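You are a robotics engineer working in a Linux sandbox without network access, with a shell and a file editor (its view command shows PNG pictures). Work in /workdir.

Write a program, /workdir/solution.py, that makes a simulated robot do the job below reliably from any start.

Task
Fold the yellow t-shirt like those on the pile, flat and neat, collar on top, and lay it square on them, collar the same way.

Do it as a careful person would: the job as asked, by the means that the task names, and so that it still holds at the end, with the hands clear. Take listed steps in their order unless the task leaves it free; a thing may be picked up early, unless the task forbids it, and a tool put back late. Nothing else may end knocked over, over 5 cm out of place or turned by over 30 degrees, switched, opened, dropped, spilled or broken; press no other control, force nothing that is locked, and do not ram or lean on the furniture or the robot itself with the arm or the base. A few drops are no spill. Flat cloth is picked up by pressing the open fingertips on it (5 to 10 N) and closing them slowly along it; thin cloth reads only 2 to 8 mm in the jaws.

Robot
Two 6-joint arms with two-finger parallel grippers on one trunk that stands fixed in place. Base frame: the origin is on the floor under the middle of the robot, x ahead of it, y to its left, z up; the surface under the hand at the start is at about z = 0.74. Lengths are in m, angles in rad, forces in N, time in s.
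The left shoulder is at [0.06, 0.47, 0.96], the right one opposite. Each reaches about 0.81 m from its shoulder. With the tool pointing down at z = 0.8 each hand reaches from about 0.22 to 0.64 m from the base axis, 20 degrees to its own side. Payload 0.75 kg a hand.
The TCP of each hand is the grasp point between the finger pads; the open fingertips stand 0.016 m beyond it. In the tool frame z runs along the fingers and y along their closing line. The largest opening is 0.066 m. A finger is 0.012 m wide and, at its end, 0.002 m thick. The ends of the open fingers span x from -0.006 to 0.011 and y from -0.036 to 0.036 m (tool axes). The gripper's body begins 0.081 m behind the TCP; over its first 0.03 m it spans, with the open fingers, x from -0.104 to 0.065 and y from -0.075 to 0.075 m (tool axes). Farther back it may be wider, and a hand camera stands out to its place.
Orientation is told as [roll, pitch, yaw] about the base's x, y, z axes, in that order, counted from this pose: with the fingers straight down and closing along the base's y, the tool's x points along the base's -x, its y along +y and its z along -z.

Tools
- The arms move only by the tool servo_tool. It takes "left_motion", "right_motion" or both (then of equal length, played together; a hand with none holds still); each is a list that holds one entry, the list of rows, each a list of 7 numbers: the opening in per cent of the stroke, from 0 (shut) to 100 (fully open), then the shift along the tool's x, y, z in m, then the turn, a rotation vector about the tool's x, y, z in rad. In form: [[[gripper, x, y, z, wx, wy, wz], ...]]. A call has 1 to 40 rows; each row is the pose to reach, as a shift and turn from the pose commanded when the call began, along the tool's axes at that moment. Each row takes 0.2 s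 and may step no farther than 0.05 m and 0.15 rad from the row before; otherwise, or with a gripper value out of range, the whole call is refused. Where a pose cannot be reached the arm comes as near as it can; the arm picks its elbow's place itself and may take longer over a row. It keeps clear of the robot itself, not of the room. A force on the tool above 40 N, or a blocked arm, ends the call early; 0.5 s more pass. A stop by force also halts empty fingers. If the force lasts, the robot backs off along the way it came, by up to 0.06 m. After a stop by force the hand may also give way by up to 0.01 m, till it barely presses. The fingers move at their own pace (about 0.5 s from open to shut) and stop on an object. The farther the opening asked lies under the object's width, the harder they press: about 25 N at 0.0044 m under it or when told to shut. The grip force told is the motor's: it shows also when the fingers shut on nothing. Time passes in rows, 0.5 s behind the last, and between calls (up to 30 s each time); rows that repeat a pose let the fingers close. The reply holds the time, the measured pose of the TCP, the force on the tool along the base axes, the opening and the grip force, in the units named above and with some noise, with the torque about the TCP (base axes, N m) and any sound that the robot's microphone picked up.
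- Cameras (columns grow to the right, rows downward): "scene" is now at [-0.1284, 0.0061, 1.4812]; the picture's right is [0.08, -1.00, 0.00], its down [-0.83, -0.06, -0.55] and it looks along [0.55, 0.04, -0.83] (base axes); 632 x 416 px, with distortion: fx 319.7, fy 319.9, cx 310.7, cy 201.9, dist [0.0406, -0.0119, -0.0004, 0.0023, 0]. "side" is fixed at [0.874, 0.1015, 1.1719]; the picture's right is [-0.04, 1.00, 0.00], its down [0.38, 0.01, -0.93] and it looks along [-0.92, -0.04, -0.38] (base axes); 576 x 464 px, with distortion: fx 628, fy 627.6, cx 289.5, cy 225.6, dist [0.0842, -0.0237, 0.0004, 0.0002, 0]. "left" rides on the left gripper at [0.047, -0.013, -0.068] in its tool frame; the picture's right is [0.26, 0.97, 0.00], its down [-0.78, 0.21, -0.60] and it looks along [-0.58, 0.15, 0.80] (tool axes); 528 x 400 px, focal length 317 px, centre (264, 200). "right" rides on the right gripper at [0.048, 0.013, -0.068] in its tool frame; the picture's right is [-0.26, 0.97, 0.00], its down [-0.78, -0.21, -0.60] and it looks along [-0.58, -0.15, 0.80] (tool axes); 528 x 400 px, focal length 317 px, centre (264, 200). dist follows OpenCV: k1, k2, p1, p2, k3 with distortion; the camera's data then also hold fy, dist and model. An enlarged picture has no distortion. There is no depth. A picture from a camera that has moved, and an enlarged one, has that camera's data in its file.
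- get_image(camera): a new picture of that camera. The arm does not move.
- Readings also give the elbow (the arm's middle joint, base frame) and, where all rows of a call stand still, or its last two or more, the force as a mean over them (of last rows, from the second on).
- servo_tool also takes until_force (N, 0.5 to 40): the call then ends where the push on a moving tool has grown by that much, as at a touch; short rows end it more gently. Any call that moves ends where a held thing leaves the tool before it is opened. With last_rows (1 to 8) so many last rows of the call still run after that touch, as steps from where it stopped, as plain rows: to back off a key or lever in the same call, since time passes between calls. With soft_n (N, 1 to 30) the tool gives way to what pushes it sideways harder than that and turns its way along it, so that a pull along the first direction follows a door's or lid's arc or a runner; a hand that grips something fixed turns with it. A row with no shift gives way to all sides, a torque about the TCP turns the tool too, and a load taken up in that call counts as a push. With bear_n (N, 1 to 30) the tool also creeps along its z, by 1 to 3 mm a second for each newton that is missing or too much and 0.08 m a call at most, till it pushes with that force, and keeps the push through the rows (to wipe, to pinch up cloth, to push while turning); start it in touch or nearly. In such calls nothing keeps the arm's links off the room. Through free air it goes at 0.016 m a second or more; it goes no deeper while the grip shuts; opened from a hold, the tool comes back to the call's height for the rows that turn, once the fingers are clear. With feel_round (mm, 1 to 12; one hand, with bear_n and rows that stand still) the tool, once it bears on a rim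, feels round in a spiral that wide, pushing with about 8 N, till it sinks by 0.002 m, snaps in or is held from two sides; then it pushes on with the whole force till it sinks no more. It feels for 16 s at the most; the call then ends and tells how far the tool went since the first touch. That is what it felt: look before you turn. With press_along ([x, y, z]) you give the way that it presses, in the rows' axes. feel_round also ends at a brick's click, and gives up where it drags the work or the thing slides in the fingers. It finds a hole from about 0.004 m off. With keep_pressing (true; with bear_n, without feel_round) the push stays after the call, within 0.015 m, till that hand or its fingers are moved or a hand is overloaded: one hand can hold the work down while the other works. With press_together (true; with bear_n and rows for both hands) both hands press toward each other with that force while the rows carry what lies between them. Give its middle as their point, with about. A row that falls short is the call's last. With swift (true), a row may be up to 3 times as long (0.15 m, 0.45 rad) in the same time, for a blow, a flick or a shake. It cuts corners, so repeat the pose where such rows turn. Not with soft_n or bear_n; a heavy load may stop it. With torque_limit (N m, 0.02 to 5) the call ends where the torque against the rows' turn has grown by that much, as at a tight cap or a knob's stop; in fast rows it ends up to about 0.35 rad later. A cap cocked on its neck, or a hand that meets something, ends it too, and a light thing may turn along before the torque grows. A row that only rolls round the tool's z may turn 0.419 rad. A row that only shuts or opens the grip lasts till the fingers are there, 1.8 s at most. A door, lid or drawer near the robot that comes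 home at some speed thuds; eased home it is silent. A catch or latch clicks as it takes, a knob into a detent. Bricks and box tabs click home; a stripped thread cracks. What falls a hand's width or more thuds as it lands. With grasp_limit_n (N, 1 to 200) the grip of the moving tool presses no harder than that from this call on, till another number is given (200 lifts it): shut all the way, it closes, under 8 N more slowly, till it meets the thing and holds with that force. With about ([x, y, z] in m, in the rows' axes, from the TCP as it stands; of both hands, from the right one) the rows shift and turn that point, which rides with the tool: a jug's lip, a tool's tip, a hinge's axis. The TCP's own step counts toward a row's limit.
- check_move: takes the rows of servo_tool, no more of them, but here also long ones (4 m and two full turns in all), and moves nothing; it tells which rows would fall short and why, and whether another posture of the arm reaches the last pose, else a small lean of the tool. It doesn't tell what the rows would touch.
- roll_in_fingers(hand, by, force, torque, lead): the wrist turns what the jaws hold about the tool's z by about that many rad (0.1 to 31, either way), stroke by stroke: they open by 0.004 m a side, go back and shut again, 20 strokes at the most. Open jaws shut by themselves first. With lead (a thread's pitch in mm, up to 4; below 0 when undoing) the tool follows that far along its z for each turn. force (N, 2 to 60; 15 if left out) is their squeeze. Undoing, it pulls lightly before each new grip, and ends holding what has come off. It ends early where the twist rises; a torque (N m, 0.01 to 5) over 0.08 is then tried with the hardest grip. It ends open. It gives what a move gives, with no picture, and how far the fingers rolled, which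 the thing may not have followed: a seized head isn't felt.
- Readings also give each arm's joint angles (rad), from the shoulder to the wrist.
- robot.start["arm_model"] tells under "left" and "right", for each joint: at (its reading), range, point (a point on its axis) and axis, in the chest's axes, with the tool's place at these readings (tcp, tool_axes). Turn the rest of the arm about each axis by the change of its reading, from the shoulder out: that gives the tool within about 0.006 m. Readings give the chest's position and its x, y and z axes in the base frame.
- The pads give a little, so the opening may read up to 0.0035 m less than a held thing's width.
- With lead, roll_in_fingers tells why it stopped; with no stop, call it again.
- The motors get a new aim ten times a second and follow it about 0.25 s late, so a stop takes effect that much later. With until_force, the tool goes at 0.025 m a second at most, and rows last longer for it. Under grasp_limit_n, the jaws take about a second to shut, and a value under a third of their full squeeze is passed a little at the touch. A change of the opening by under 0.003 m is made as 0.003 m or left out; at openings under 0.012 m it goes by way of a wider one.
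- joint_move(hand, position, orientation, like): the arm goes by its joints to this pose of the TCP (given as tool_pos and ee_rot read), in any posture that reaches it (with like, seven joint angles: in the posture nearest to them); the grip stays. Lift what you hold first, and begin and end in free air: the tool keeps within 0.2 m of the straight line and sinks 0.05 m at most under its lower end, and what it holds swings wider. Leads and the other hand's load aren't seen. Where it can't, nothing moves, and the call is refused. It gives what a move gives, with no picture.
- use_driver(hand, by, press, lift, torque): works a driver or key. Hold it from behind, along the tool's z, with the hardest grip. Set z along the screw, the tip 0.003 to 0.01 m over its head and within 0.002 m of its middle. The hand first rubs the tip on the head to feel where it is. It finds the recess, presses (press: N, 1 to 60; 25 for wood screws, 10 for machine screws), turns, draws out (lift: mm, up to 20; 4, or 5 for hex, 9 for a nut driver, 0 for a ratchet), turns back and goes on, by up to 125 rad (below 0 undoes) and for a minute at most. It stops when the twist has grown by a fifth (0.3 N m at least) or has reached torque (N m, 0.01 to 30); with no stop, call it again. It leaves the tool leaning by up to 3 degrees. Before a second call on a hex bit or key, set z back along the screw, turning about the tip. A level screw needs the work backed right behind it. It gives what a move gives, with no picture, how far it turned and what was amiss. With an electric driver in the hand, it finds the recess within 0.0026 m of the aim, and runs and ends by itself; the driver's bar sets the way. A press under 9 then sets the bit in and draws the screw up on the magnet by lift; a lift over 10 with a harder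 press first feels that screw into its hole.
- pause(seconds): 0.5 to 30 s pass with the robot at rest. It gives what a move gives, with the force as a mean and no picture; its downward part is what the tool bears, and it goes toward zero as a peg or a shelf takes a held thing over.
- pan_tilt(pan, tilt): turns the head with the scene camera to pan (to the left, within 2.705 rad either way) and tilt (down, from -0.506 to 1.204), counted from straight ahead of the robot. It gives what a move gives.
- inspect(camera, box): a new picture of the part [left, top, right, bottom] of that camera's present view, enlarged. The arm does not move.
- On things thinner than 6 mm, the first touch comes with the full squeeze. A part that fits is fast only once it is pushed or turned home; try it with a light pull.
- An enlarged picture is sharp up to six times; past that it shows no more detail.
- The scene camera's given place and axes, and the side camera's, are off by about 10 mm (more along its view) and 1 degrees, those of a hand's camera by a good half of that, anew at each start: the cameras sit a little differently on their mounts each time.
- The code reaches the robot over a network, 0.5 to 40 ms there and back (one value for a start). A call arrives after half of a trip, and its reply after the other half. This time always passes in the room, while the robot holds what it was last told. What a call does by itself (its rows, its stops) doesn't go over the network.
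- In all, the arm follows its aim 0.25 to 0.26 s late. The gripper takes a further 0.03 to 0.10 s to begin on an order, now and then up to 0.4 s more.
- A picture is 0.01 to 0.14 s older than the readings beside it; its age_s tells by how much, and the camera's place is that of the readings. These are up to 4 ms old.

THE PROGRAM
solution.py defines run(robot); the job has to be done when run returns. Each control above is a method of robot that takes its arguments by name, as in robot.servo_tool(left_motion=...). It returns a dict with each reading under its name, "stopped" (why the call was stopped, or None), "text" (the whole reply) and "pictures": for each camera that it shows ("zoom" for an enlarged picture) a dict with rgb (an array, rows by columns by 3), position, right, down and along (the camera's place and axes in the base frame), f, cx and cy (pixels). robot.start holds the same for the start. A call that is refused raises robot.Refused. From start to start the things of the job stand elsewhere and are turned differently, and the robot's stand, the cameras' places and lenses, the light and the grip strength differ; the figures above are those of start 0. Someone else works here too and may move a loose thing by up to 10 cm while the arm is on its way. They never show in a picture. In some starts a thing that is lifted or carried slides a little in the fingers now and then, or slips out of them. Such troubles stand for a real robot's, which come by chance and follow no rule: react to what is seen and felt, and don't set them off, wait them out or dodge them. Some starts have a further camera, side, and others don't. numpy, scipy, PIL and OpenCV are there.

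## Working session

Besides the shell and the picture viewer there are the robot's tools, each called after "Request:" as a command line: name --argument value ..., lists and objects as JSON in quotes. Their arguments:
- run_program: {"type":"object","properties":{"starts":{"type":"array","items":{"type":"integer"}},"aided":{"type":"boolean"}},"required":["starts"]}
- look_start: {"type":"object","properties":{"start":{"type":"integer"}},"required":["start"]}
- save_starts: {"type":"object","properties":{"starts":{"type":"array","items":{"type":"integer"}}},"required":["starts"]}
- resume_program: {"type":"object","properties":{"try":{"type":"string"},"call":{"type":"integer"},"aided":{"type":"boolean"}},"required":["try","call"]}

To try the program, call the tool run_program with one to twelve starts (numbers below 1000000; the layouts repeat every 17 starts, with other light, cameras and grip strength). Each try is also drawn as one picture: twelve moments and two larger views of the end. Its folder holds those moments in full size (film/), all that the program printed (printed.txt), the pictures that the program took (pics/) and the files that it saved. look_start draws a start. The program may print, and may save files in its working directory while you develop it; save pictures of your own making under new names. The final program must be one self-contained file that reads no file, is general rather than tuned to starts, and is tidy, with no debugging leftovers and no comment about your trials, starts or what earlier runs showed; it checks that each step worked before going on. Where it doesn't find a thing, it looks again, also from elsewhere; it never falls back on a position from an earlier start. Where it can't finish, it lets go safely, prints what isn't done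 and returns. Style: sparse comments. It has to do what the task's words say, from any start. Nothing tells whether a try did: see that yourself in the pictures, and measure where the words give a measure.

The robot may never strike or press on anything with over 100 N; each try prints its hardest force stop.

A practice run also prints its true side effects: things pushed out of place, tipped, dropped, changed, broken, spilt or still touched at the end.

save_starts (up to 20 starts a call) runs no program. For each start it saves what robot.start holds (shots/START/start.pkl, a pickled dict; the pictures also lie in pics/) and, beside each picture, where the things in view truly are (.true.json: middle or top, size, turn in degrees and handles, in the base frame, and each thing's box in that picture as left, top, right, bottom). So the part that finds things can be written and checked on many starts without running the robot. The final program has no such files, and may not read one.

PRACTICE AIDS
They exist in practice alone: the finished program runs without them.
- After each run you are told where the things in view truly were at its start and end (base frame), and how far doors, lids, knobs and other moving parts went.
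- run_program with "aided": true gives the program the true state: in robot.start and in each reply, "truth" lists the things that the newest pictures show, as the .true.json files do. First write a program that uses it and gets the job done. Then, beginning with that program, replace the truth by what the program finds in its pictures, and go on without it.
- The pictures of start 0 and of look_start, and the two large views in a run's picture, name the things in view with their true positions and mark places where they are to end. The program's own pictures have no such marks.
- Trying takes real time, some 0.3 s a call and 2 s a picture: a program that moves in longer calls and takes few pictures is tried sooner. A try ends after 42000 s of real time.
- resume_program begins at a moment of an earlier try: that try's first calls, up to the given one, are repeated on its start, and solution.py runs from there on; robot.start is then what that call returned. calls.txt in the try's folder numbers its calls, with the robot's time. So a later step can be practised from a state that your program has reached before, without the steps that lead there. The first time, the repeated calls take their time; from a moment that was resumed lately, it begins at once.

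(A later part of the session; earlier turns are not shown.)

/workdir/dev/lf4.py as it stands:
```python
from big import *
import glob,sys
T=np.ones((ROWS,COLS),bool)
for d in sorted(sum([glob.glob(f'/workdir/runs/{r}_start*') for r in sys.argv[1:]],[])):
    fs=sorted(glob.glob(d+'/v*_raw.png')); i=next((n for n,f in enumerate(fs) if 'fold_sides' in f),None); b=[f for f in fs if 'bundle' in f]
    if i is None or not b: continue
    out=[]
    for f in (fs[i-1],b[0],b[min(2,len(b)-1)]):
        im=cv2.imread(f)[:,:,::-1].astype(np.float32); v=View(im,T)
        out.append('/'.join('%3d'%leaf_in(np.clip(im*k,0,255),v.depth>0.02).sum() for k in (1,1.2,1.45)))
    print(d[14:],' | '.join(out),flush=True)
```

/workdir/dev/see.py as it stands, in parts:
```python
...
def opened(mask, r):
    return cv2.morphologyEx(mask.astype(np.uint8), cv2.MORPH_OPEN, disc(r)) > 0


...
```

```bash
cd /workdir/dev; cat see.py
```

```text
FINGERTIP = A(0.005, 0, 0.0145)
RES, X_TOP, Y_LEFT, ROWS, COLS = 0.002, 0.95, 0.75, 400, 760


def to_xy(px):
    px = np.asarray(px, float)
    return np.stack([X_TOP - px[..., 1] * RES, Y_LEFT - px[..., 0] * RES], -1)


def to_px(xy):
    xy = np.asarray(xy, float)
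    return np.stack([(Y_LEFT - xy[..., 1]) / RES, (X_TOP - xy[..., 0]) / RES], -1)


def lift(xy, z):
    xy = np.asarray(xy, float)
    return np.concatenate([xy[..., :2], np.full(xy.shape[:-1] + (1,), float(z))], -1)


GRID = to_xy(np.stack(np.meshgrid(np.arange(COLS), np.arange(ROWS)), -1))


def disc(r):
    return cv2.getStructuringElement(cv2.MORPH_ELLIPSE, (2 * r + 1, 2 * r + 1))


def opened(mask, r):
    return cv2.morphologyEx(mask.astype(np.uint8), cv2.MORPH_OPEN, disc(r)) > 0


def near_to(mask, r):
    return cv2.dilate(mask.astype(np.uint8), disc(r)) > 0


def top_view(cam, z):
    uv = project(cam, lift(GRID, z)).astype(np.float32)
    return cv2.remap(cam['rgb'], uv[..., 0], uv[..., 1], cv2.INTER_LINEAR).astype(np.float32)


def colours(im):
    """Masks of what is warm-coloured, yellow and green in a picture."""
    r, g, b = np.moveaxis(cv2.GaussianBlur(im, (0, 0), 0.8) + 1, -1, 0)
    chroma = 3 * ((r + g) / 2 - b) / (r + g + b)
    glare = np.clip((g - 215) / 30, 0, 1)
    warm = (r + g + b > 70) & (chroma > 0.33 - 0.08 * glare)
    return warm, warm & (chroma > 0.47 - 0.2 * glare) & (g > 0.64 * r) & (g < 1.02 * r), warm & (g > 1.04 * r)


def leaf_in(im, cloth):
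    """Mask of the green leaf that is printed on the yellow shirt's front."""
    r, g, _ = np.moveaxis(cv2.GaussianBlur(im, (0, 0), 0.8) + 1, -1, 0)
    cloth = cloth & colours(im)[0]
    if not cloth.any():
        return cloth
    glare = (r[cloth] > 250).mean()
    return opened(cloth & (g / r > np.median((g / r)[cloth]) + 0.12 - 0.09 * glare) & (r < (0.85 + 0.08 * glare) * np.median(r[cloth])), 1)


def paleness(im):
    """High on white cloth and low on the blue table, even where that shines."""
    return 1.5 * im[..., 0] - 0.5 * im[..., 2]


def biggest(mask, weight=None):
    n, lab = cv2.connectedComponents(mask.astype(np.uint8))
    score = np.bincount(lab.ravel(), (mask if weight is None else weight & mask).ravel(), n)
    return (lab == score.argmax()) & mask


def filled(mask, most=1500):
    n, lab, stats, _ = cv2.connectedComponentsWithStats((~mask).astype(np.uint8), connectivity=4)
    return mask | (stats[:, 4] < most)[lab]


def hull(mask):
    return cv2.fillConvexPoly(np.zeros(mask.shape, np.uint8), cv2.convexHull(cv2.findNonZero(mask.astype(np.uint8))), 1) > 0


def outline(mask):
    return to_xy(max(cv2.findContours(mask.astype(np.uint8), cv2.RETR_EXTERNAL, cv2.CHAIN_APPROX_NONE)[0], key=len)[:, 0])


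def sample(img, xy):
    q = np.round(to_px(xy)).astype(int)
    return img[np.clip(q[..., 1], 0, ROWS - 1), np.clip(q[..., 0], 0, COLS - 1)]


def darkness(rgb):
    v = cv2.GaussianBlur(rgb.astype(np.float32), (0, 0), 1.0).max(2)
    return v / np.percentile(v, 60)


def fingertip(cam, wide, p, R):
    """Pixel of the shut fingers' tip, where it is dark in this picture and was not in the wide one without the hand."""
    pixels = np.stack(np.meshgrid(*(np.arange(n) for n in cam['rgb'].shape[1::-1])), -1)
    before = cv2.remap(wide['rgb'], project(wide, wide['position'] + rays(cam, pixels)).astype(np.float32), None, cv2.INTER_LINEAR)
    unclear = near_to(darkness(before) < 0.72, 5)
    lab = cv2.connectedComponents(opened((darkness(cam['rgb']) < 0.62) & ~unclear, 2).astype(np.uint8))[1]
    u, w = project(cam, p - 0.06 * R[:, 2]).astype(int)
    near = lab[max(w - 60, 0):max(w + 60, 1), max(u - 60, 0):max(u + 60, 1)]
    if not near.any():
        return None
    finger = lab == np.bincount(near[near > 0]).argmax()
    along = pixels @ unit(project(cam, p) - project(cam, p - 0.05 * R[:, 2]))
    tip = finger & (along > along[finger].max() - 2)
    return None if (near_to(tip, 4) & unclear).any() else pixels[tip].mean(0)


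def reaches(h, xy):
    return (np.linalg.norm(xy - shoulder(h)[:2], axis=-1) < 0.675) & (xy[..., 0] > 0.232)


class View:
    """The table seen from above, with the yellow shirt picked out."""

    def __init__(self, im, table):
        self.im = im  #D
        warm, self.yellow, green = colours(im)
        near = cv2.morphologyEx((self.yellow & table).astype(np.uint8), cv2.MORPH_OPEN, disc(2))
        near = cv2.morphologyEx(near, cv2.MORPH_CLOSE, disc(30)) | cv2.dilate(near, disc(3))
        cloth = warm & table & ((near > 0) | ~green)
        self.mask = filled(biggest(cv2.morphologyEx(cloth.astype(np.uint8), cv2.MORPH_OPEN, disc(1)) > 0, self.yellow))
        self.area = self.mask.sum() * RES ** 2
        self.found = self.area > 0.004
        if self.found:
            self.points = GRID[self.mask]
            self.centre = self.points.mean(0)
            self.edge = outline(self.mask)
            slope = sample(np.dstack(np.gradient(cv2.GaussianBlur(self.mask.astype(np.float32), (0, 0), 3))), self.edge)
            self.normal = slope / (np.linalg.norm(slope, axis=1, keepdims=True) + 1e-9)
            self.depth = cv2.distanceTransform(self.mask.astype(np.uint8), cv2.DIST_L2, 5) * RES
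            self.leaf = leaf_in(im, self.depth > 0.02)

    def hold(self, h, xy, inset=0.014, yaw=None, half=0.0):
        """The nearest point that the hand reaches, inset inside the outline, with cloth under both fingertips."""
        side = half * way((yaw or 0.0) + np.pi / 2)
        room = np.minimum(sample(self.depth, self.points + side), sample(self.depth, self.points - side))
        lack = np.maximum(inset - self.depth[self.mask], 0) + np.maximum(0.004 - room, 0)
        return self.points[np.argmin(np.linalg.norm(self.points - xy, axis=1) + 30 * lack + 9 * ~reaches(h, self.points))]

    def outward(self, xy):
        near = np.linalg.norm(self.points - xy, axis=1)
        return unit(xy - self.points[near < near.min() + 0.05].mean(0))

    def farthest(self, xy):
        return self.edge[np.linalg.norm(self.edge - xy, axis=1).argmax()]

    def nearest(self, xy):
        return self.edge[np.linalg.norm(self.edge - xy, axis=1).argmin()]

    def tips(self):
        """Corners of the outline as (sharpness, point, outward direction), sharpest first."""
        cover = cv2.filter2D(self.mask.astype(np.float32), -1, disc(20) / np.float32(disc(20).sum()))
        sharp = 0.5 - sample(cover, self.edge)
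        out = []
        for i in np.argsort(-sharp):
            p = self.edge[i]
            if sharp[i] < 0.07:
                break
            if all(np.linalg.norm(p - q[1]) > 0.035 for q in out):
                out.append((sharp[i], p, unit(p - self.points[np.linalg.norm(self.points - p, axis=1) < 0.04].mean(0))))
        return out


class Eyes:
    def __init__(self, robot):
        self.robot = robot
        self.fix = np.zeros(6)
        self.table = np.ones((ROWS, COLS), bool)
        self.left_edge = Y_LEFT
        self.face(0.0)

    def face(self, pan):
        self.robot.pan_tilt(pan=pan, tilt=0.87)
        self.wide = self.robot.get_image(camera='scene')['pictures']['scene']

    def seek(self, find, name):
        """What find() sees, from straight ahead or else with the head turned to either side."""
        thing = find()
        for pan in (-0.45, 0.45, 0.0):
            if thing.found:
                break
            self.face(pan)
            thing = find()
            if thing.found and pan:
                self.face(0.0)
        if not thing.found:
            raise Setback('the %s is not in sight' % name)
        return thing

    def fixed(self, cam, fix=None):
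        fix = self.fix if fix is None else fix
        return {**cam, 'position': cam['position'] + fix[:3], **{k: turn(fix[3:6]) @ cam[k] for k in ('right', 'down', 'along')}}

    def whole(self):
        self.wide = self.robot.get_image(camera='scene')['pictures']['scene']
        return self.fixed(self.wide)

    def zoom(self, pts, margin=12):
        """Enlarged picture that takes in these points of space."""
        uv = project(self.fixed(self.wide), pts)
        h, w = self.wide['rgb'].shape[:2]
        lo, hi = np.maximum(uv.min(0) - margin, 0), np.minimum(uv.max(0) + margin, (w, h))
        return self.robot.inspect(camera='scene', box=[int(v) for v in (*lo, *hi)])['pictures']['zoom']

    def find_table(self):
        im = top_view(self.whole(), TABLE)
        ground = np.median(im[(GRID[..., 0] > 0.3) & (GRID[..., 0] < 0.8) & (abs(GRID[..., 1]) < 0.5)], 0)
        like = np.linalg.norm(im / (im.sum(2, keepdims=True) + 1) - ground / ground.sum(), axis=2) < 0.045
        like = biggest(cv2.morphologyEx((like & (im.sum(2) > 0.5 * ground.sum())).astype(np.uint8), cv2.MORPH_OPEN, disc(5)) > 0)
        self.table = near_to(hull(like), 3)
        band = like & (GRID[..., 0] > 0.3) & (GRID[..., 0] < 0.7)
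        self.left_edge = float(np.median([GRID[r, band[r], 1].max() for r in np.nonzero(band.any(1))[0]]))

    def calibrate(self, seen, upright):
        """Fits the camera's mounting error to sightings (hand, pose, picture, pixel); gives the errors of each arm's zeros.

        In the upright poses (hand, pose) the readings are known to be nearly right."""
        def zeros(x):
            return {'left': x[6:11], 'right': x[11:]}

        def misfit(x):
            tips = [p + R @ FINGERTIP + misreading(h, p, R, zeros(x)[h])[0] for h, (p, R), _, _ in seen]
            miss = [(on_plane(self.fixed(cam, x), px, tip[2]) - tip)[:2] for (_, _, cam, px), tip in zip(seen, tips)]
            drift = [misreading(h, *pose, zeros(x)[h])[0] for h, pose in upright]
            return np.r_[np.ravel(miss) / 0.002, np.ravel(drift) / 0.006, x / spread]

        spread = np.r_[[0.012] * 3, [0.02] * 3, [0.03, 0.02, 0.03, 0.07, 0.04] * 2]
        x = least_squares(misfit, np.zeros(16), loss='soft_l1', x_scale=0.01).x
        log('calibration', len(seen), (2 * np.linalg.norm(misfit(x)[:2 * len(seen)].reshape(-1, 2), axis=1)).round(), (x[:6] * 1000).round(), np.degrees(x[6:]).round(1))  #D
        self.fix = x[:6]
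        return zeros(x)

    def shirt(self, z):
        view = View(top_view(self.whole(), z), self.table)
        if view.found:
            view = View(top_view(self.fixed(self.zoom(lift(view.edge, z), 16)), z), self.table)
        return view

    def over_table(self, z):
        """Where things of this height are seen against the table."""
        eye = self.fixed(self.wide)['position']
        behind = eye[:2] + (GRID - eye[:2]) * (eye[2] - TABLE) / (eye[2] - z)
        return sample(~near_to(~self.table, 8), behind) & (GRID[..., 0] > 0.205) & (GRID[..., 0] < 0.85)

    def pile(self, glance=False):
        """The pile in a new, enlarged picture, or at a glance in the last one."""
        z = PILE_TOP - 0.007
        table = self.over_table(z)
        pile = Pile(top_view(self.fixed(self.wide) if glance else self.whole(), z), table)
        if pile.found and not glance:
            closer = Pile(top_view(self.fixed(self.zoom(lift(pile.frame(BOX * pile.size), z), 16)), z), table)
            pile = closer if closer.found else pile
        return pile

    def has_moved(self, frame):
        """Whether the pile has left this frame since the last picture."""
        before = paleness(top_view(self.fixed(self.wide), PILE_TOP))
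        now = paleness(top_view(self.whole(), PILE_TOP))
        gap = gap_to(frame, GRID)
        light = 0.6 * np.median(before[gap < 0]) + 0.4 * np.median(before[self.table])
        return opened((now > light) & ~near_to(before > light, 3) & (gap < 0.1), 2).sum() > 150
```

```bash
cd /workdir/dev; python3 - <<'E'
s=open('see.py').read()
old=s[s.index("    glare = (r[cloth] > 250).mean()"):s.index("def paleness")]
new='''    greener = g / r > min(np.median((g / r)[cloth]) + 0.12, 1.04)
    darker = r < (0.85 + 0.08 * (r[cloth] > 250).mean()) * np.median(r[cloth])
    return opened(cloth & greener & darker, 1)


'''
s=s.replace(old,new)
open('see.py','w').write(s)
E
./mk.sh core.py e1.py see.py shape.py act.py push.py job.py; (python3 lf4.py 024 028 > /tmp/a.txt & python3 lf4.py 026 030 > /tmp/b.txt; wait); cat /tmp/a.txt /tmp/b.txt
```

```text
built
024_start62   0/  0/  0 | 143/105/109 | 143/105/109
024_start65   0/  0/  0 | 102/ 32/  0 |  34/  0/  0
024_start68   0/  0/  0 |  91/ 63/ 64 |  74/ 48/ 58
024_start69   0/  0/  0 | 113/ 97/105 | 113/ 97/105
024_start70   0/  0/  0 | 103/ 68/ 79 |  68/ 37/ 39
024_start71   0/  0/  0 | 120/112/ 79 |  93/ 97/ 54
024_start73   0/  0/  0 | 170/155/137 | 168/159/131
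024_start74   0/  0/  0 |  85/ 85/ 19 |  95/102/ 49
024_start76   0/  0/  0 |  97/ 85/ 67 | 103/100/ 73
024_start77   0/  0/  0 | 180/152/141 | 168/153/128
024_start78   0/  0/  0 |  51/ 38/ 33 |  93/ 75/ 77
024_start81   0/  0/  0 |  70/ 74/ 48 |  71/ 77/ 24
028_start117   0/  0/  0 | 106/106/ 66 | 117/117/ 75
028_start118   0/  0/  0 | 160/156/121 | 168/164/127
028_start119   0/  0/  0 |  36/  0/  0 |  30/ 19/  0
028_start120   0/  0/  0 | 109/109/ 77 | 153/153/110
028_start122   0/  0/  0 | 164/164/152 | 172/172/157
028_start124   0/  0/  0 |  94/ 93/ 43 | 111/109/ 61
028_start126   0/  0/  0 | 179/141/144 | 179/141/144
028_start129   0/  0/  0 | 132/ 99/108 | 127/ 99/102
028_start130   0/  0/  0 | 105/ 72/ 74 | 113/ 84/ 87
028_start131   0/  0/  0 | 143/107/ 92 | 123/ 87/ 75
028_start132   0/  0/  0 | 157/138/121 | 157/138/121
028_start133   0/  0/  0 | 113/ 72/ 81 | 107/ 76/ 78
026_start100   0/  0/  0 | 115/ 93/ 94 | 117/100/ 89
026_start101   0/  0/  0 | 137/117/114 | 137/117/114
026_start102   0/  0/  0 | 131/108/ 90 | 128/106/ 83
026_start103   0/  0/  0 | 120/ 96/ 99 | 124/103/103
026_start104   0/  0/  0 | 114/ 88/ 73 | 147/119/109
026_start105   0/  0/  0 | 150/149/106 | 127/127/ 88
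026_start106   0/  0/  0 | 140/138/ 92 | 162/157/113
026_start107   0/  0/  0 | 174/144/116 | 160/132/109
026_start108   0/  0/  0 | 135/123/ 93 | 145/136/104
026_start109   0/  0/  0 | 141/113/113 | 130/102/113
026_start110   0/  0/  0 | 124/124/ 79 | 131/131/ 89
026_start111   0/  0/  0 |  85/ 52/ 57 | 103/ 74/ 86
030_start137   0/  0/  0 | 183/148/127 | 162/118/118
030_start138   0/  0/  0 | 142/100/109 | 140/103/114
030_start140   0/  0/  0 |  85/ 63/ 55 |  86/ 68/ 49
030_start142   0/  0/  0 | 147/112/105 | 119/ 85/ 93
030_start144   0/  0/  0 |  65/ 38/ 41 |  95/ 70/ 77
030_start145   0/  0/  0 | 160/130/125 | 155/129/124
030_start146   0/  0/  0 | 123/106/ 75 | 141/122/ 96
030_start147   0/  0/  0 |  80/ 85/ 16 |  85/ 93/ 38
030_start148   0/  0/  0 | 141/141/124 | 136/136/115
030_start149   0/  0/  0 | 117/ 83/ 96 | 131/ 99/110
030_start150   0/  0/  0 |  76/ 86/ 33 |  83/ 91/ 32
030_start152   0/  0/  0 | 162/161/108 | 151/151/107
```

```bash
cd /workdir/dev; cat job.py
```

```text
class Spreader(Hands):
    """From a heap to a shirt that lies flat and face down, its collar toward the robot."""

    def look(self, z=TABLE + 0.006):
        view = self.eyes.seek(lambda: self.eyes.shirt(z), 'yellow shirt')
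        keep(self, view, sys._getframe(1).f_code.co_name)  #D
        return view

    def find_pile(self):
        self.pile = self.eyes.seek(self.eyes.pile, 'pile').frame
        return self.pile

    def take_ends(self, view, ends, hover=0.04):
        self.pinch({h: (view.hold(h, xy, 0.016), heading(view.outward(xy))) for h, xy in ends.items()}, view.centre, hover=hover)

    def share(self, view, ends):
        """Gives each hand one of two points, or None where they are out of reach."""
        for left, right in (sorted(ends, key=lambda p: -p[1]), sorted(ends, key=lambda p: p[1])):
            hands = {'left': left, 'right': right}
            if left[1] > right[1] - 0.03 and np.linalg.norm(left - right) > 0.21 and \
                    all(np.linalg.norm(view.hold(h, xy) - xy) < 0.05 for h, xy in hands.items()):
                return hands

    def draw_out(self, view, point):
        """Hangs the shirt from one point and draws it out to the left; the hand keeps hold."""
        self.take_ends(view, {'left': point}, 0.07)
        start, end = A(0.33, -0.12), A(0.46, min(0.42, self.eyes.left_edge - 0.1))
        R = tool(self.yaw['left'])
        self.carry([{'left': (lift(start + A(0.03, 0.08), 1.2), R), 'step': 0.08}, {'left': (lift(start, 1.31), R), 'step': 0.06},
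                    {'left': (None,), 'rows': 2}] +
                   [{'left': (lift(xy, z), R), 'step': 0.07} for xy, z in trail(start, end, 1.3, TABLE + 0.03)], swift=True)

    def lay_out(self, drop):
        """Stretches the shirt between the hands and lays it down toward the robot."""
        rim = A([0.27, -0.28], [0.33, -0.26], [0.39, -0.21], [0.45, -0.18], [0.56, -0.17])
        y = next((y for y in np.arange(0.0, 0.1, 0.005) if gap_to(self.pile, rim + A(0, y)).min() > 0.011), 0.1)
        top = TABLE + drop + 0.03
        span = self.hold_up(A(0.53, y + 0.02), top, 0.56) + 0.005
        far, near = A(0.62, y), A(0.27, y)
        self.carry([self.pair(far, top - 0.03, span)] + [self.pair(xy, z, span) for xy, z in trail(far, near, top - 0.03, TABLE + 0.008)],
                   step=0.06, swift=True)
        self.ends = [self.tip(h) for h in HANDS]
        self.let_go()

    def front_faces_me(self):
        mid = (self.arms.pos('left') + self.arms.pos('right')) / 2
        chest = mid + np.array([[(0, y, z) for y in np.arange(-0.12, 0.12, RES)] for z in np.arange(-0.38, -0.18, RES)])
        cam = self.eyes.zoom(chest.reshape(-1, 3))
        im = cv2.remap(cam['rgb'], project(self.eyes.fixed(cam), chest).astype(np.float32), None, cv2.INTER_LINEAR).astype(np.float32)
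        cv2.imwrite('hanging%02d.png' % N[0], im[:, :, ::-1]); log('leaf', leaf_in(im, ~near_to(~colours(im)[0], 5)).sum())  #D
        return leaf_in(im, ~near_to(~colours(im)[0], 5)).sum() > 25

    def lane(self):
        """Start and end of the line along which the shirt is laid, slanted as far as keeps it off the pile."""
        for s in np.arange(0, 1.01, 0.05):
            near, far = A(0.205, 0.15 * s), A(0.655, 0.035 * s)
            if gap_to(self.pile, Frame(far - 0.405 * unit(far - near), heading(near - far))(RIM * (1, 0.9))).min() > 0.008:
                break
        return near, far

    def free_sleeves(self, y, span):
        """Lays the top of the hanging shirt on its back and peels it off, so that the sleeves hang on the side that will lie up."""
        down_and_up = (0.58, 0.44), (0.45, 0.315), (0.33, 0.18), (0.28, 0.11), (0.28, 0.11), (0.34, 0.2), (0.46, 0.33), (0.54, 0.45)
        self.carry([self.pair(A(x, y), TABLE + z, span) for x, z in down_and_up], step=0.06, swift=True)

    def lay_by_hem(self, view, corners, may_turn=True):
        """Hangs the shirt by its hem corners and lays it face down, hem away, still held; turns it round first if need be."""
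        along = heading(corners['left'] - corners['right'])
        holds = {}
        for h, xy in corners.items():
            yaw = pinch_yaw(h, view.hold(h, xy), along)
            holds[h] = view.hold(h, xy, 0.012, yaw, 0.015), yaw
        self.pinch(holds, view.centre, opening=0.03)
        near, far = self.lane()
        top = TABLE + 0.44
        span = self.hold_up(A(0.45, near[1] / 2 + 0.02), top, 0.3) + 0.004
        face_up = view.leaf.sum() > 60 and min(xy[0] for xy in corners.values()) > view.centre[0] + 0.08
        if may_turn and (face_up or self.front_faces_me()):
            start, end = A(0.45, 0.2), A(0.39, -0.02)
            legs = [self.pair(start, top, span, 0.5)]
            legs += [self.pair(xy, z, span - 0.01, t) for (xy, z), t in zip(trail(start, end, top - 0.12, TABLE + 0.015), (1.0, 1.45, 1.7, 1.75))]
            self.carry(legs, step=0.06, swift=True)
            spots = {'left': self.tip('right'), 'right': self.tip('left')}
            self.let_go()
            view = self.look()
            out = unit(spots['left'] - spots['right'])
            corners = {h: view.nearest(spots[h] + 0.04 * SIDE[h] * out + 0.03 * spin(-np.pi / 2) @ out) for h in HANDS}
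            return self.lay_by_hem(view, corners, False)
        self.free_sleeves(near[1] / 2 + 0.02, span)
        slant = heading(far - near)
        self.carry([self.pair(near, top, span, slant), {**self.pair(near, top - 0.012, span, slant), 'rows': 2}] +
                   [self.pair(xy, z, span, slant) for xy, z in trail(near, far, top - 0.012, TABLE + 0.008)], step=0.055, swift=True)
        self.yaw = {h: self.yaw[h] + slant for h in HANDS}
        st(self.arms, 'laid')  #D

    def hem_corners(self, view):
        match = Match(view, BOTTOM)
        log('hem score', round(match.score, 2))  #D
        if match.score > 0.86:
            return self.share(view, [view.nearest(match.frame(HEM * (1, s) + A(-0.02, 0.02 * s))) for s in (1, -1)])

    def sleeve_ends(self, view):
        match, s = max(((Match(view, TOP & (RIM[:, 1] * s > 0.05)), s) for s in (1, -1)), key=lambda m: m[0].score)
        log('sleeve score', round(match.score, 2))  #D
        if match.score > 0.84:
            local = match.frame.local(view.edge)
            other = view.edge[np.argmax(local @ A(0.5, -s) - 2 * np.maximum(-0.2 - local[:, 0], 0))]
            return self.share(view, [view.nearest(match.frame(CUFF * (1, s) + A(0, 0.02 * s))), other])

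    def free_corner(self, view):
        """The corner that hung lowest between the last two holds, and how low."""
        depth = (view.edge - self.ends[0]) @ spin(np.pi / 2) @ unit(self.ends[1] - self.ends[0])
        return view.edge[abs(depth).argmax()], abs(depth).max()

    def next_corners(self, view):
        corner, depth = self.free_corner(view)
        ends = [view.nearest(p + 0.04 * unit(p - q)) for p, q in (self.ends, self.ends[::-1])]
        ends.sort(key=lambda p: abs(np.linalg.norm(p - corner) - 0.3))
        if depth > 0.16:
            return self.share(view, [corner, ends[0]]) or self.share(view, [corner, ends[1]])

    def loose_tip(self, view, done):
        tips = [t for t in view.tips() if np.linalg.norm(view.hold('left', t[1]) - t[1]) < 0.04] or [(0, view.centre, A(0, 0))]
        if done[-1:] == ['failed']:
            return tips[done.count('failed') % len(tips)][1]
        if done[-1:] in (['ends'], ['pair']):
            corner = self.free_corner(view)[0]
            return min(tips, key=lambda t: np.linalg.norm(t[1] - corner))[1]
        if done[-1:] == ['drawn']:
            tips = sorted(tips, key=lambda t: -np.linalg.norm(t[1] - A(0.46, 0.42)))
            return tips[min(len(tips) - 1, int(done[-2:] == ['drawn'] * 2 and len(done) % 2 == 0))][1]
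        return max(tips, key=lambda t: t[0] - 0.06 * t[2] @ outward('left', t[1]))[1]

    def lies_flat(self, view):
        match = Match(view, RIM[:, 0] > -0.35)
        collar = match.fit[YOKE].mean()
        log('flat score', round(match.score, 2), 'yoke', round(collar, 2), match.frame.origin.round(3), round(np.degrees(match.frame.angle)))  #D
        if match.score > 0.5 and collar > 0.7 and abs(match.frame.angle) > 2.8 and match.frame.origin[0] < 0.295 and view.leaf.sum() < 15:
            return match.frame

    def spread(self):
        """Gives the flat shirt's frame; the hands still hold its hem corners."""
        done = []
        for _ in range(24):
            view = self.look()
            log(done)  #D
            if time.time() - T0 > GUARD: break  #D
            pile = self.eyes.pile(glance=True)
            self.pile = pile.frame if pile.found else self.pile
            stuck = done[-2:] == ['failed'] * 2
            hem = not stuck and done[-3:] != ['hem'] * 3 and self.hem_corners(view)
            pair = not stuck and done[-2:] != ['pair'] * 2 and (self.sleeve_ends(view) or done[-1:] == ['ends'] and self.next_corners(view))
            try:
                if hem:
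                    self.lay_by_hem(view, hem)
                    frame = self.lies_flat(self.look())
                    if frame:
                        return frame
                    self.let_go(50)
                    done.append('hem')
                elif pair:
                    self.take_ends(view, pair)
                    self.lay_out(0.42)
                    done.append('pair')
                else:
                    self.draw_out(view, self.loose_tip(view, done))
                    view = self.look()
                    end = view.farthest(self.tip('left'))
                    length = np.linalg.norm(end - self.tip('left'))
                    log('length', length)  #D
                    if length > 0.385 and np.linalg.norm(view.hold('right', end) - end) < 0.04:
                        self.take_ends(view, {'right': end})
                        self.lay_out(0.33)
                        done.append('ends')
                    else:
                        self.let_go()
                        done.append('drawn')
            except Setback:
                log('setback', sys.exc_info()[1])  #D
                self.put_down()
                done.append('failed')
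        raise Setback('the shirt would not lie flat')

    def put_down(self):
        a = self.arms
        holding = [h for h in self.held if not self.empty(h) and a.aim(h)[0][2] > 0.87]
        if holding:
            a.go({h: self.place(h, A(0.38, 0.1 + 0.17 * SIDE[h]), TABLE + 0.06, tool()) for h in holding}, step=0.07, swift=True)
        self.let_go()


class Folder(Spreader):
    """From the flat shirt to a folded one, its fold toward the robot."""

    HALF_WIDTH = 0.078

    def arch(self, h, goal, height, drift=0.0):
        start = self.tip(h)
        self.carry([{h: self.place(h, start + t * (goal - start) + t ** 0.7 * drift, TABLE + 0.02 + up * height)}
                    for t, up in ((0.2, 0.75), (0.5, 1.0), (0.8, 0.7), (1.0, 0.2))], step=0.035)

    def turn_in(self, h, frame, to):
        """Lays what the hand holds on the shirt, this far from its middle line."""
        u, v = frame.local(self.tip(h))
        goal = frame(A(u + 0.003, -SIDE[h] * to))
        self.arch(h, goal, min(0.045, 0.5 * abs(abs(v) - to)))
        self.set_down({h: (goal, TABLE + 0.012, None)})
        self.let_go(40, hands=(h,))

    def take_side(self, h, view, frame, xy):
        """Pinches the cloth just inside its side at xy; gives the place held, along the shirt and out from its middle."""
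        yaw = pinch_yaw(h, view.hold(h, xy), frame.angle)
        self.pinch({h: (view.hold(h, xy, 0.01, yaw, 0.015), yaw)}, frame(frame.local(xy) * (0.95, 0)), opening=0.03, rise=0.01)
        return frame.local(self.tip(h)) * (1, -SIDE[h])

    def fold_flap(self, h, view, frame):
        """Takes the sleeve on the hand's side and folds that side in, drawing the side seam taut."""
        s, station, pull = -SIDE[h], -0.13, 0.015
        u, v = self.take_side(h, view, frame, frame(A(station, s * reach_out(view, frame, s, station))))
        to = 2 * self.HALF_WIDTH - v + 0.04
        self.arch(h, frame(A(u, s * to)), 0.25 * (v - to) + 0.016, pull * way(frame.angle))
        edge = reach_out(self.look(), frame, s, -0.062, 0.023)
        log('   flap from', round(u, 3), round(v, 3), 'at', frame.local(self.tip(h)).round(3), 'edge', round(edge, 3))  #D
        to = s * frame.local(self.tip(h))[1] - np.clip(2 * (edge + 0.003 - self.HALF_WIDTH), -0.008, 0.05)
        self.set_down({h: (frame(A(u + pull, s * to)), TABLE + 0.018, None)})
        self.let_go(45, frame(A(0, -0.01 * s)) - frame.origin)

    def fold_sides(self, frame):
        for h in HANDS:
            self.turn_in(h, frame, 2 * self.HALF_WIDTH - 0.129)
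        view = self.look()
        neck = Match(view, SHOULDERS, frame).frame.origin
        frame = Frame(neck, heading(neck - frame(A(-0.4, 0))))
        log('refit', frame.origin.round(3), round(np.degrees(frame.angle), 1))  #D
        self.profile(view, frame)  #D
        for h in HANDS:
            self.fold_flap(h, view, frame)
            view = self.look()
            self.profile(view, frame)  #D
        for tucks_left in (2, 1, 0):
            frame = centred(view, frame)
            v = frame.local(view.edge)[:, 1]
            if abs(v).max() < self.HALF_WIDTH + 0.027 or not tucks_left:
                break
            h = 'right' if v[abs(v).argmax()] > 0 else 'left'
            log('tuck', h, frame.local(view.edge[abs(v).argmax()]).round(3))  #D
            out = self.take_side(h, view, frame, view.edge[abs(v).argmax()])[1]
            self.turn_in(h, frame, 2 * self.HALF_WIDTH - out - 0.005)
            view = self.look()
            self.profile(view, frame)  #D
        widths = [sum(reach_out(view, frame, s, u, 0.025) for s in (1, -1)) for u in np.arange(-0.025, -0.4, -0.05)]
        self.require(0.13 < min(widths) and max(widths) < 0.197, 'the sides are not folded evenly')
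        return view, frame

    def profile(self, view, frame):  #D
        for h in HANDS: log('   profile', h, [int(1000 * reach_out(view, frame, -SIDE[h], k, 0.025)) for k in np.arange(-0.025, -0.42, -0.05)])  #D

    def take_shoulders(self, view, frame):
        """Nips both edges of the strip below the collar; gives the points taken and how far the collar stands beyond them."""
        for attempt in range(3):
            u, v = frame.local(view.edge).T
            collar = u[abs(v) < 0.075].max(initial=-1)
            if abs(collar) > 0.06:
                break
            station = min(collar - 0.055, frame.local(A(0.275, frame.origin[1]))[0])
            edges = {h: frame(A(station, -SIDE[h] * reach_out(view, frame, -SIDE[h], station))) for h in HANDS}
            thinner = self.nip({h: (edges[h], way(frame.angle + SIDE[h] * np.pi / 2)) for h in HANDS}, 0.04 + 0.004 * attempt, 0.42, 0.008)
            close(self, 'nipped')  #D
            if thinner > (0.0025 if attempt < 2 else 0.001):
                return edges, collar - station
            self.unnip()
            view = self.look()
        raise Setback('the shoulders were not caught')

    def fold_half(self, view, frame):
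        """Rolls the shoulders over in a low arc, which keeps the sleeves inside, and lays them on the hem."""
        edges, collar = self.take_shoulders(view, frame)
        start, span = (edges['left'] + edges['right']) / 2, np.linalg.norm(edges['left'] - edges['right']) - 0.012
        yaw = wrap(frame.angle + np.pi)

        def leg(xy, z, rolled, ease=0.0):
            half = (span - ease) / 2 * way(yaw + np.pi / 2)
            return {'spin': 0.25, **{h: self.place(h, xy + SIDE[h] * half, TABLE + z, edge_tool(
                h, yaw + rolled * (0.15 * SIDE[h] + max(0.0, -0.1 - yaw)), 0.9 + 0.1 * rolled, 2.75 * rolled * SIDE[h])) for h in HANDS}}

        rise = (0.02, 0.052, 0.12, 0.012), (0.08, 0.064, 0.4), (0.17, 0.068, 0.65)
        self.carry([leg(start + x * way(yaw), *rest) for x, *rest in rise], step=0.04, swift=True)
        close(self, 'raised')  #D
        u, v = frame.local(self.look().edge).T
        end = u < u.min() + 0.04
        middle = end & (abs(v - v[end].mean()) < 0.05)
        hem = np.median(u[middle]) if middle.any() and np.ptp(v[end]) > 0.08 else u.min()
        corners = v[u < hem + 0.07]
        goal = frame(A(hem - 0.066 + collar, np.clip((corners.min() + corners.max()) / 2, -0.02, 0.02)))
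        log('hem end', round(hem, 3), 'goal', goal.round(3), 'from', start.round(3), 'span', round(span, 3))  #D
        fall = (0.75, 0.062, 0.87), (0.97, 0.052, 1.0)
        self.carry([leg(start + t * (goal - start), *rest) for t, *rest in fall] + [{**leg(goal, 0.026, 1.0), 'step': 0.025}], step=0.035, swift=True)
        st(self.arms, 'landed')  #D
        close(self, 'landed')  #D
        self.unclasp()

    def bundle(self, about, ground):
        bundle = Bundle(self.look(ground + 0.017), about)
        bundle.flaw()  #D
        return bundle

    def require(self, fine, flaw):
        """Starts the job afresh over a flaw, or notes it when no try is left."""
        self.gates = getattr(self, 'gates', 0) + 1  #D
        if self.gates == V('force') and fine: fine, flaw = False, 'forced at gate %d' % self.gates  #D
        if not fine:
            log('FLAW', flaw)  #D
            if self.tries_left:
                raise Setback(flaw)
            self.flaws.add(flaw)


class Job(Folder):
    """The folded shirt keeps its shape only between two hands, and only one reaches the pile.

    So the pile is slid up to the shirt, takes it on, and is slid back to its place."""

    def __init__(self, robot):
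        super().__init__(robot)
        self.pile = self.home = None
        self.pile_away = False
        self.skew = {h: 0.0 for h in HANDS}
        self.tries_left = 0
        self.flaws = set()

    def push(self, h, tips, turns, lean):
        """Runs the open fingertips along this track, so low that they meet the lowest shirt; gives whether they got to its end."""
        a = self.arms
        run = np.r_[0, np.cumsum(np.linalg.norm(np.diff(tips, axis=0), axis=1))]
        marks = np.linspace(0, run[-1], int(run[-1] / 0.03) + 2)
        track = [A(*(np.interp(s, run, v) for v in (*tips.T, turns))) for s in marks]
        twist = nearest_yaw(h, tips[4], turns[4]) - turns[4] - self.skew[h]

        def pose(k, z):
            R = tool(track[k][2] + twist, lean * way(track[k][2]))
            return lift(track[k][:2], z) - 0.016 * R[:, 2], R

        self.carry({h: (*pose(0, TABLE + 0.14), 100)}, step=0.1, swift=True)
        if self.eyes.has_moved(self.pile):
            log('PILE MOVED')  #D
            self.park((h,))
            return False
        if not self.pile_away and np.linalg.norm(self.pile.origin - self.home.origin) > 0.033:
            self.home = self.pile
        self.pile_away = True
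        self.touch_down({h: pose(0, TABLE + 0.01)}, 100 * STROKE, 10, again=True)
        level = self.tip_height(h) + 0.004
        if level > TABLE + 0.02:
            raise Setback('the fingers came down on the pile')
        a.go({h: pose(0, level + 0.004)})
        k, snags, lag = 1, 0, 0.004 * way(turns[0]) @ outward(h, tips[0]) - 0.002
        log('   level', level.round(4), 'risen', self.tip_height(h).round(4))  #D
        while k < len(track) and snags < 2:
            free = a.go({h: pose(k, level - lag)}, step=0.031) and self.lag(h)[:2] @ way(track[k][2]) > -0.018 and a.r[h + '_force'][2] < 18
            log('   seg' if free else 'JAM', k, self.tip(h).round(3), 'z', round(1000 * (self.tip_height(h) - level), 1), 'lag', (1000 * self.lag(h)).round(), 'F', a.r[h + '_force'], a.r['stopped'] or '')  #D
            if free:
                k, lag = k + 1, np.clip(self.lag(h)[2], -0.012, 0.006)
            else:
                snags += 1
                a.go({h: (a.pos(h) + lift(-0.014 * way(track[k][2]), 0.012),)})
                p, R = a.pose(h)
                self.touch_down({h: (p + (level - self.tip_height(h)) * UP, R)}, 100 * STROKE, 10, 0.015, again=True)
                level = min(self.tip_height(h) + 0.006, level + 0.005)
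        close(self, 'pushed', (h,))  #D
        a.go([{h: (a.aim(h)[0] + lift(-back * way(track[k - 1][2]), up),)} for back, up in ((0.018, 0.008), (0.024, 0.1))])
        self.park((h,))
        self.pile = Frame(self.pile.origin, self.pile.angle + track[k - 1][2] - turns[0])
        return k == len(track)

    def slide_pile(self, find, goal, pushes, near, square):
        """Pushes the pile, which find() locates, until it lies at the goal; learns how each hand is turned from its reading."""
        self.pile = find()
        for ease in np.linspace(1, 1.6, 13):
            log('pile at', self.pile.origin.round(3), round(np.degrees(self.pile.angle)), 'goal', goal.origin.round(3), round(np.degrees(goal.angle)), self.skew)  #D
            if np.linalg.norm(self.pile.origin - goal.origin) < ease * near and abs(wrap(self.pile.angle - goal.angle)) < ease * square:
                return True
            h, tips, turns, lean = pushes.first(self.pile, goal)
            try:
                whole = self.push(h, tips, turns, lean)
            except Setback:
                log('PUSH SETBACK', sys.exc_info()[1])  #D
                whole, pushes.run_up = False, min(pushes.run_up + 0.018, 0.07)
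                self.park()
            meant, self.pile = self.pile.angle, find()
            if whole and np.linalg.norm(tips[-1] - tips[1]) > 0.07:
                self.skew[h] = np.clip(self.skew[h] + 0.5 * np.clip(wrap(self.pile.angle - meant), -0.15, 0.15), -0.15, 0.15)
        return False

    def fetch_pile(self, bundle):
        frame = bundle.frame
        place = frame(A(-(bundle.size[0] + FOLDED[0]) / 2 - 0.04, 0))
        dock = Frame(np.maximum(place, (0.322 + 0.09 * abs(np.sin(frame.angle)), -1)), frame.angle)
        rim = frame(traced(BOX * bundle.size, 0.035)[0])
        if not self.slide_pile(self.find_pile, dock, Pushes(ANY_LEAN, rim[rim[:, 0] < frame.origin[0]]), 0.025, 0.15):
            raise Setback('the pile would not slide up to the shirt')

    def take_fold(self, about):
        """Nips both corners of the fold; gives the bundle and the points held in its frame."""
        for attempt in range(3):
            bundle = self.bundle(about, TABLE)
            inward = {h: way(bundle.frame.angle - SIDE[h] * np.pi / 4) for h in HANDS}
            corners = {h: bundle.edge[np.argsort(bundle.edge @ inward[h])[:8]].mean(0) for h in HANDS}
            thinner = self.nip({h: (corners[h], inward[h]) for h in HANDS}, 0.048 + 0.003 * attempt, 0.55, 0.012)
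            close(self, 'corners')  #D
            if thinner > 0.003:
                return bundle, {h: bundle.frame.local(corners[h] + 0.012 * inward[h]) for h in HANDS}
            self.unnip()
        raise Setback('the fold was not caught')

    def draw_onto_pile(self, about):
        """Lifts the fold so high that the rest of the shirt only brushes over the pile, and lays it down square."""
        bundle, holds = self.take_fold(about)
        pile = self.eyes.pile()
        log('pile seen', pile.found and self.pile.local(pile.frame.origin).round(3))  #D
        if pile.found and np.linalg.norm(pile.frame.origin - self.pile.origin) > 0.02:
            self.pile = pile.frame
        middle = (holds['left'] + holds['right']) / 2
        start, end = self.pile.local(bundle.frame(middle)), middle + A(0.014, 0)

        def poses(t, z):
            in_line = min(1.0, t / 0.35)
            frame = Frame(self.pile(start + A(t, in_line) * (end - start)), self.pile.angle + (1 - in_line) * wrap(bundle.frame.angle - self.pile.angle))
            return {h: (frame(holds[h] - middle), PILE_TOP + z, edge_tool(h, frame.angle + SIDE[h] * (np.pi / 4 - 0.2 * t), 0.55 - 0.3 * t))
                    for h in HANDS}

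        arc = (0.02, 0.02), (0.1, 0.065), (0.3, 0.1), (0.5, 0.12), (0.72, 0.12), (0.87, 0.08), (0.97, 0.04)
        for part in arc[:2], arc[2:]:
            self.carry([{h: self.place(h, *pose) for h, pose in poses(t, z).items()} for t, z in part], step=0.025)
            st(self.arms, 'towing')  #D
        self.set_down(poses(1.0, 0.022))
        close(self, 'there')  #D
        self.unnip()

    def pat(self, frame):
        """Presses the folded sides flat with the backs of the shut fingers."""
        for u, v, slant in (0.04, 0.04, 0.0), (-0.03, 0.04, 0.2), (-0.095, 0.05, 0.6):
            def leg(z):
                return {h: (*self.place(h, frame(A(u, SIDE[h] * v)), PILE_TOP + z, edge_tool(h, frame.angle - SIDE[h] * slant, 1.1)), 0) for h in HANDS}
            self.carry([leg(0.13)] * (u > 0) + [leg(0.065)], step=0.08, swift=True)
            self.carry(leg(0.012), step=0.02)
            st(self.arms, 'pat')  #D
            if u < -0.05: close(self, 'pat')  #D
            self.carry(leg(0.065))
        self.park()

    def stack(self, about):
        bundle = self.bundle(about, TABLE)
        shot(self, 'folded')  #D
        self.require(not bundle.flaw(), bundle.flaw())
        self.fetch_pile(bundle)
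        self.draw_onto_pile(bundle.frame.angle)
        bundle = self.bundle(self.pile.angle, PILE_TOP)
        shot(self, 'stacked')  #D
        self.require(not bundle.flaw(), bundle.flaw())
        edges = np.percentile(self.pile.local(bundle.edge), (0, 100), axis=0) - A(-FOLDED, FOLDED) / 2
        askew = wrap(bundle.frame.angle - self.pile.angle)
        log('on pile', self.pile.local(bundle.frame.origin).round(3), round(np.degrees(askew)), 'edges', edges.round(3).tolist())  #D
        self.require(abs(edges).max() < 0.023 and abs(askew) < 0.15, 'the shirt does not lie square on the pile')
        log('PAT')  #D
        self.pat(bundle.frame)  #D
        bundle = self.bundle(self.pile.angle, PILE_TOP)  #D
        shot(self, 'patted')  #D
        return bundle

    def return_pile(self, bundle):
        under = Frame(bundle.frame.local(self.pile.origin), self.pile.angle - bundle.frame.angle)

        def find():
            top = self.bundle(self.pile.angle, PILE_TOP).frame
            return Frame(top(under.origin), top.angle + under.angle)

        if not self.slide_pile(find, self.home, Pushes(FORWARD_LEAN), 0.02, 0.17):
            self.flaws.add('the pile is not quite back in its place')
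        shot(self, 'home')  #D

    def clear_up(self):
        """Lifts the shirt clear of the pile, if it lies on it, and puts the pile back."""
        view = self.look(PILE_TOP)
        for _ in range(3):
            gap = gap_to(self.pile, view.points)
            if (gap < -0.01).sum() < 300 or self.eyes.pile().found:
                break
            firm = (view.depth[view.mask] > 0.015) & reaches('left', view.points)
            on_top = firm & (gap < -0.03)
            i = np.argmax(view.points[:, 1] - 9 * ~on_top) if on_top.any() else np.argmax(gap - 9 * ~firm)
            self.pinch({'left': (view.points[i], 0.0)}, view.centre, hover=0.06, ground=PILE_TOP if on_top.any() else TABLE)
            self.carry([{'left': (lift(xy, z),)} for xy, z in ((view.points[i], 1.2), (A(0.45, 0.33), 1.2), (A(0.5, 0.36), 0.8))], step=0.06, swift=True)
            self.let_go()
            view = self.look(PILE_TOP)
        if not self.slide_pile(self.find_pile, self.home, Pushes(ANY_LEAN, view.edge[::25]), 0.02, 0.17):
            raise Setback('the pile would not slide back')
        self.pile_away = False

    def do(self, tries=4):
        tries = V('tries')  #D
        self.calibrate()
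        self.home = self.find_pile()
        log('pile', self.pile.origin, np.degrees(self.pile.angle))  #D
        for self.tries_left in reversed(range(tries)):
            try:
                view, frame = self.fold_sides(self.spread())
                self.fold_half(view, frame)
                bundle = self.stack(wrap(frame.angle + np.pi))
                break
            except Setback as why:
                log('FAILED', why)  #D
                print('Setback:', why)
                self.put_down()
                if self.pile_away:
                    self.clear_up()
                if not self.tries_left:
                    raise
        self.return_pile(bundle)


GUARD = 9000  #D
def V(name): return {'tries': 3, 'force': 0}[name]  #D


def run(robot):
    global VARIANT; VARIANT = layout(robot) if shirt(robot.start) else 5  #D
    job = Job(robot)
    try:
        job.do()
    except (Setback, robot.Refused) as why:
        job.put_down()
        print('Not done: the shirt is not folded on the pile in its place;', why)
        return
    print('Not quite done: ' + '; '.join(sorted(job.flaws)) if job.flaws else 'Done: the folded shirt lies on the pile.')
```

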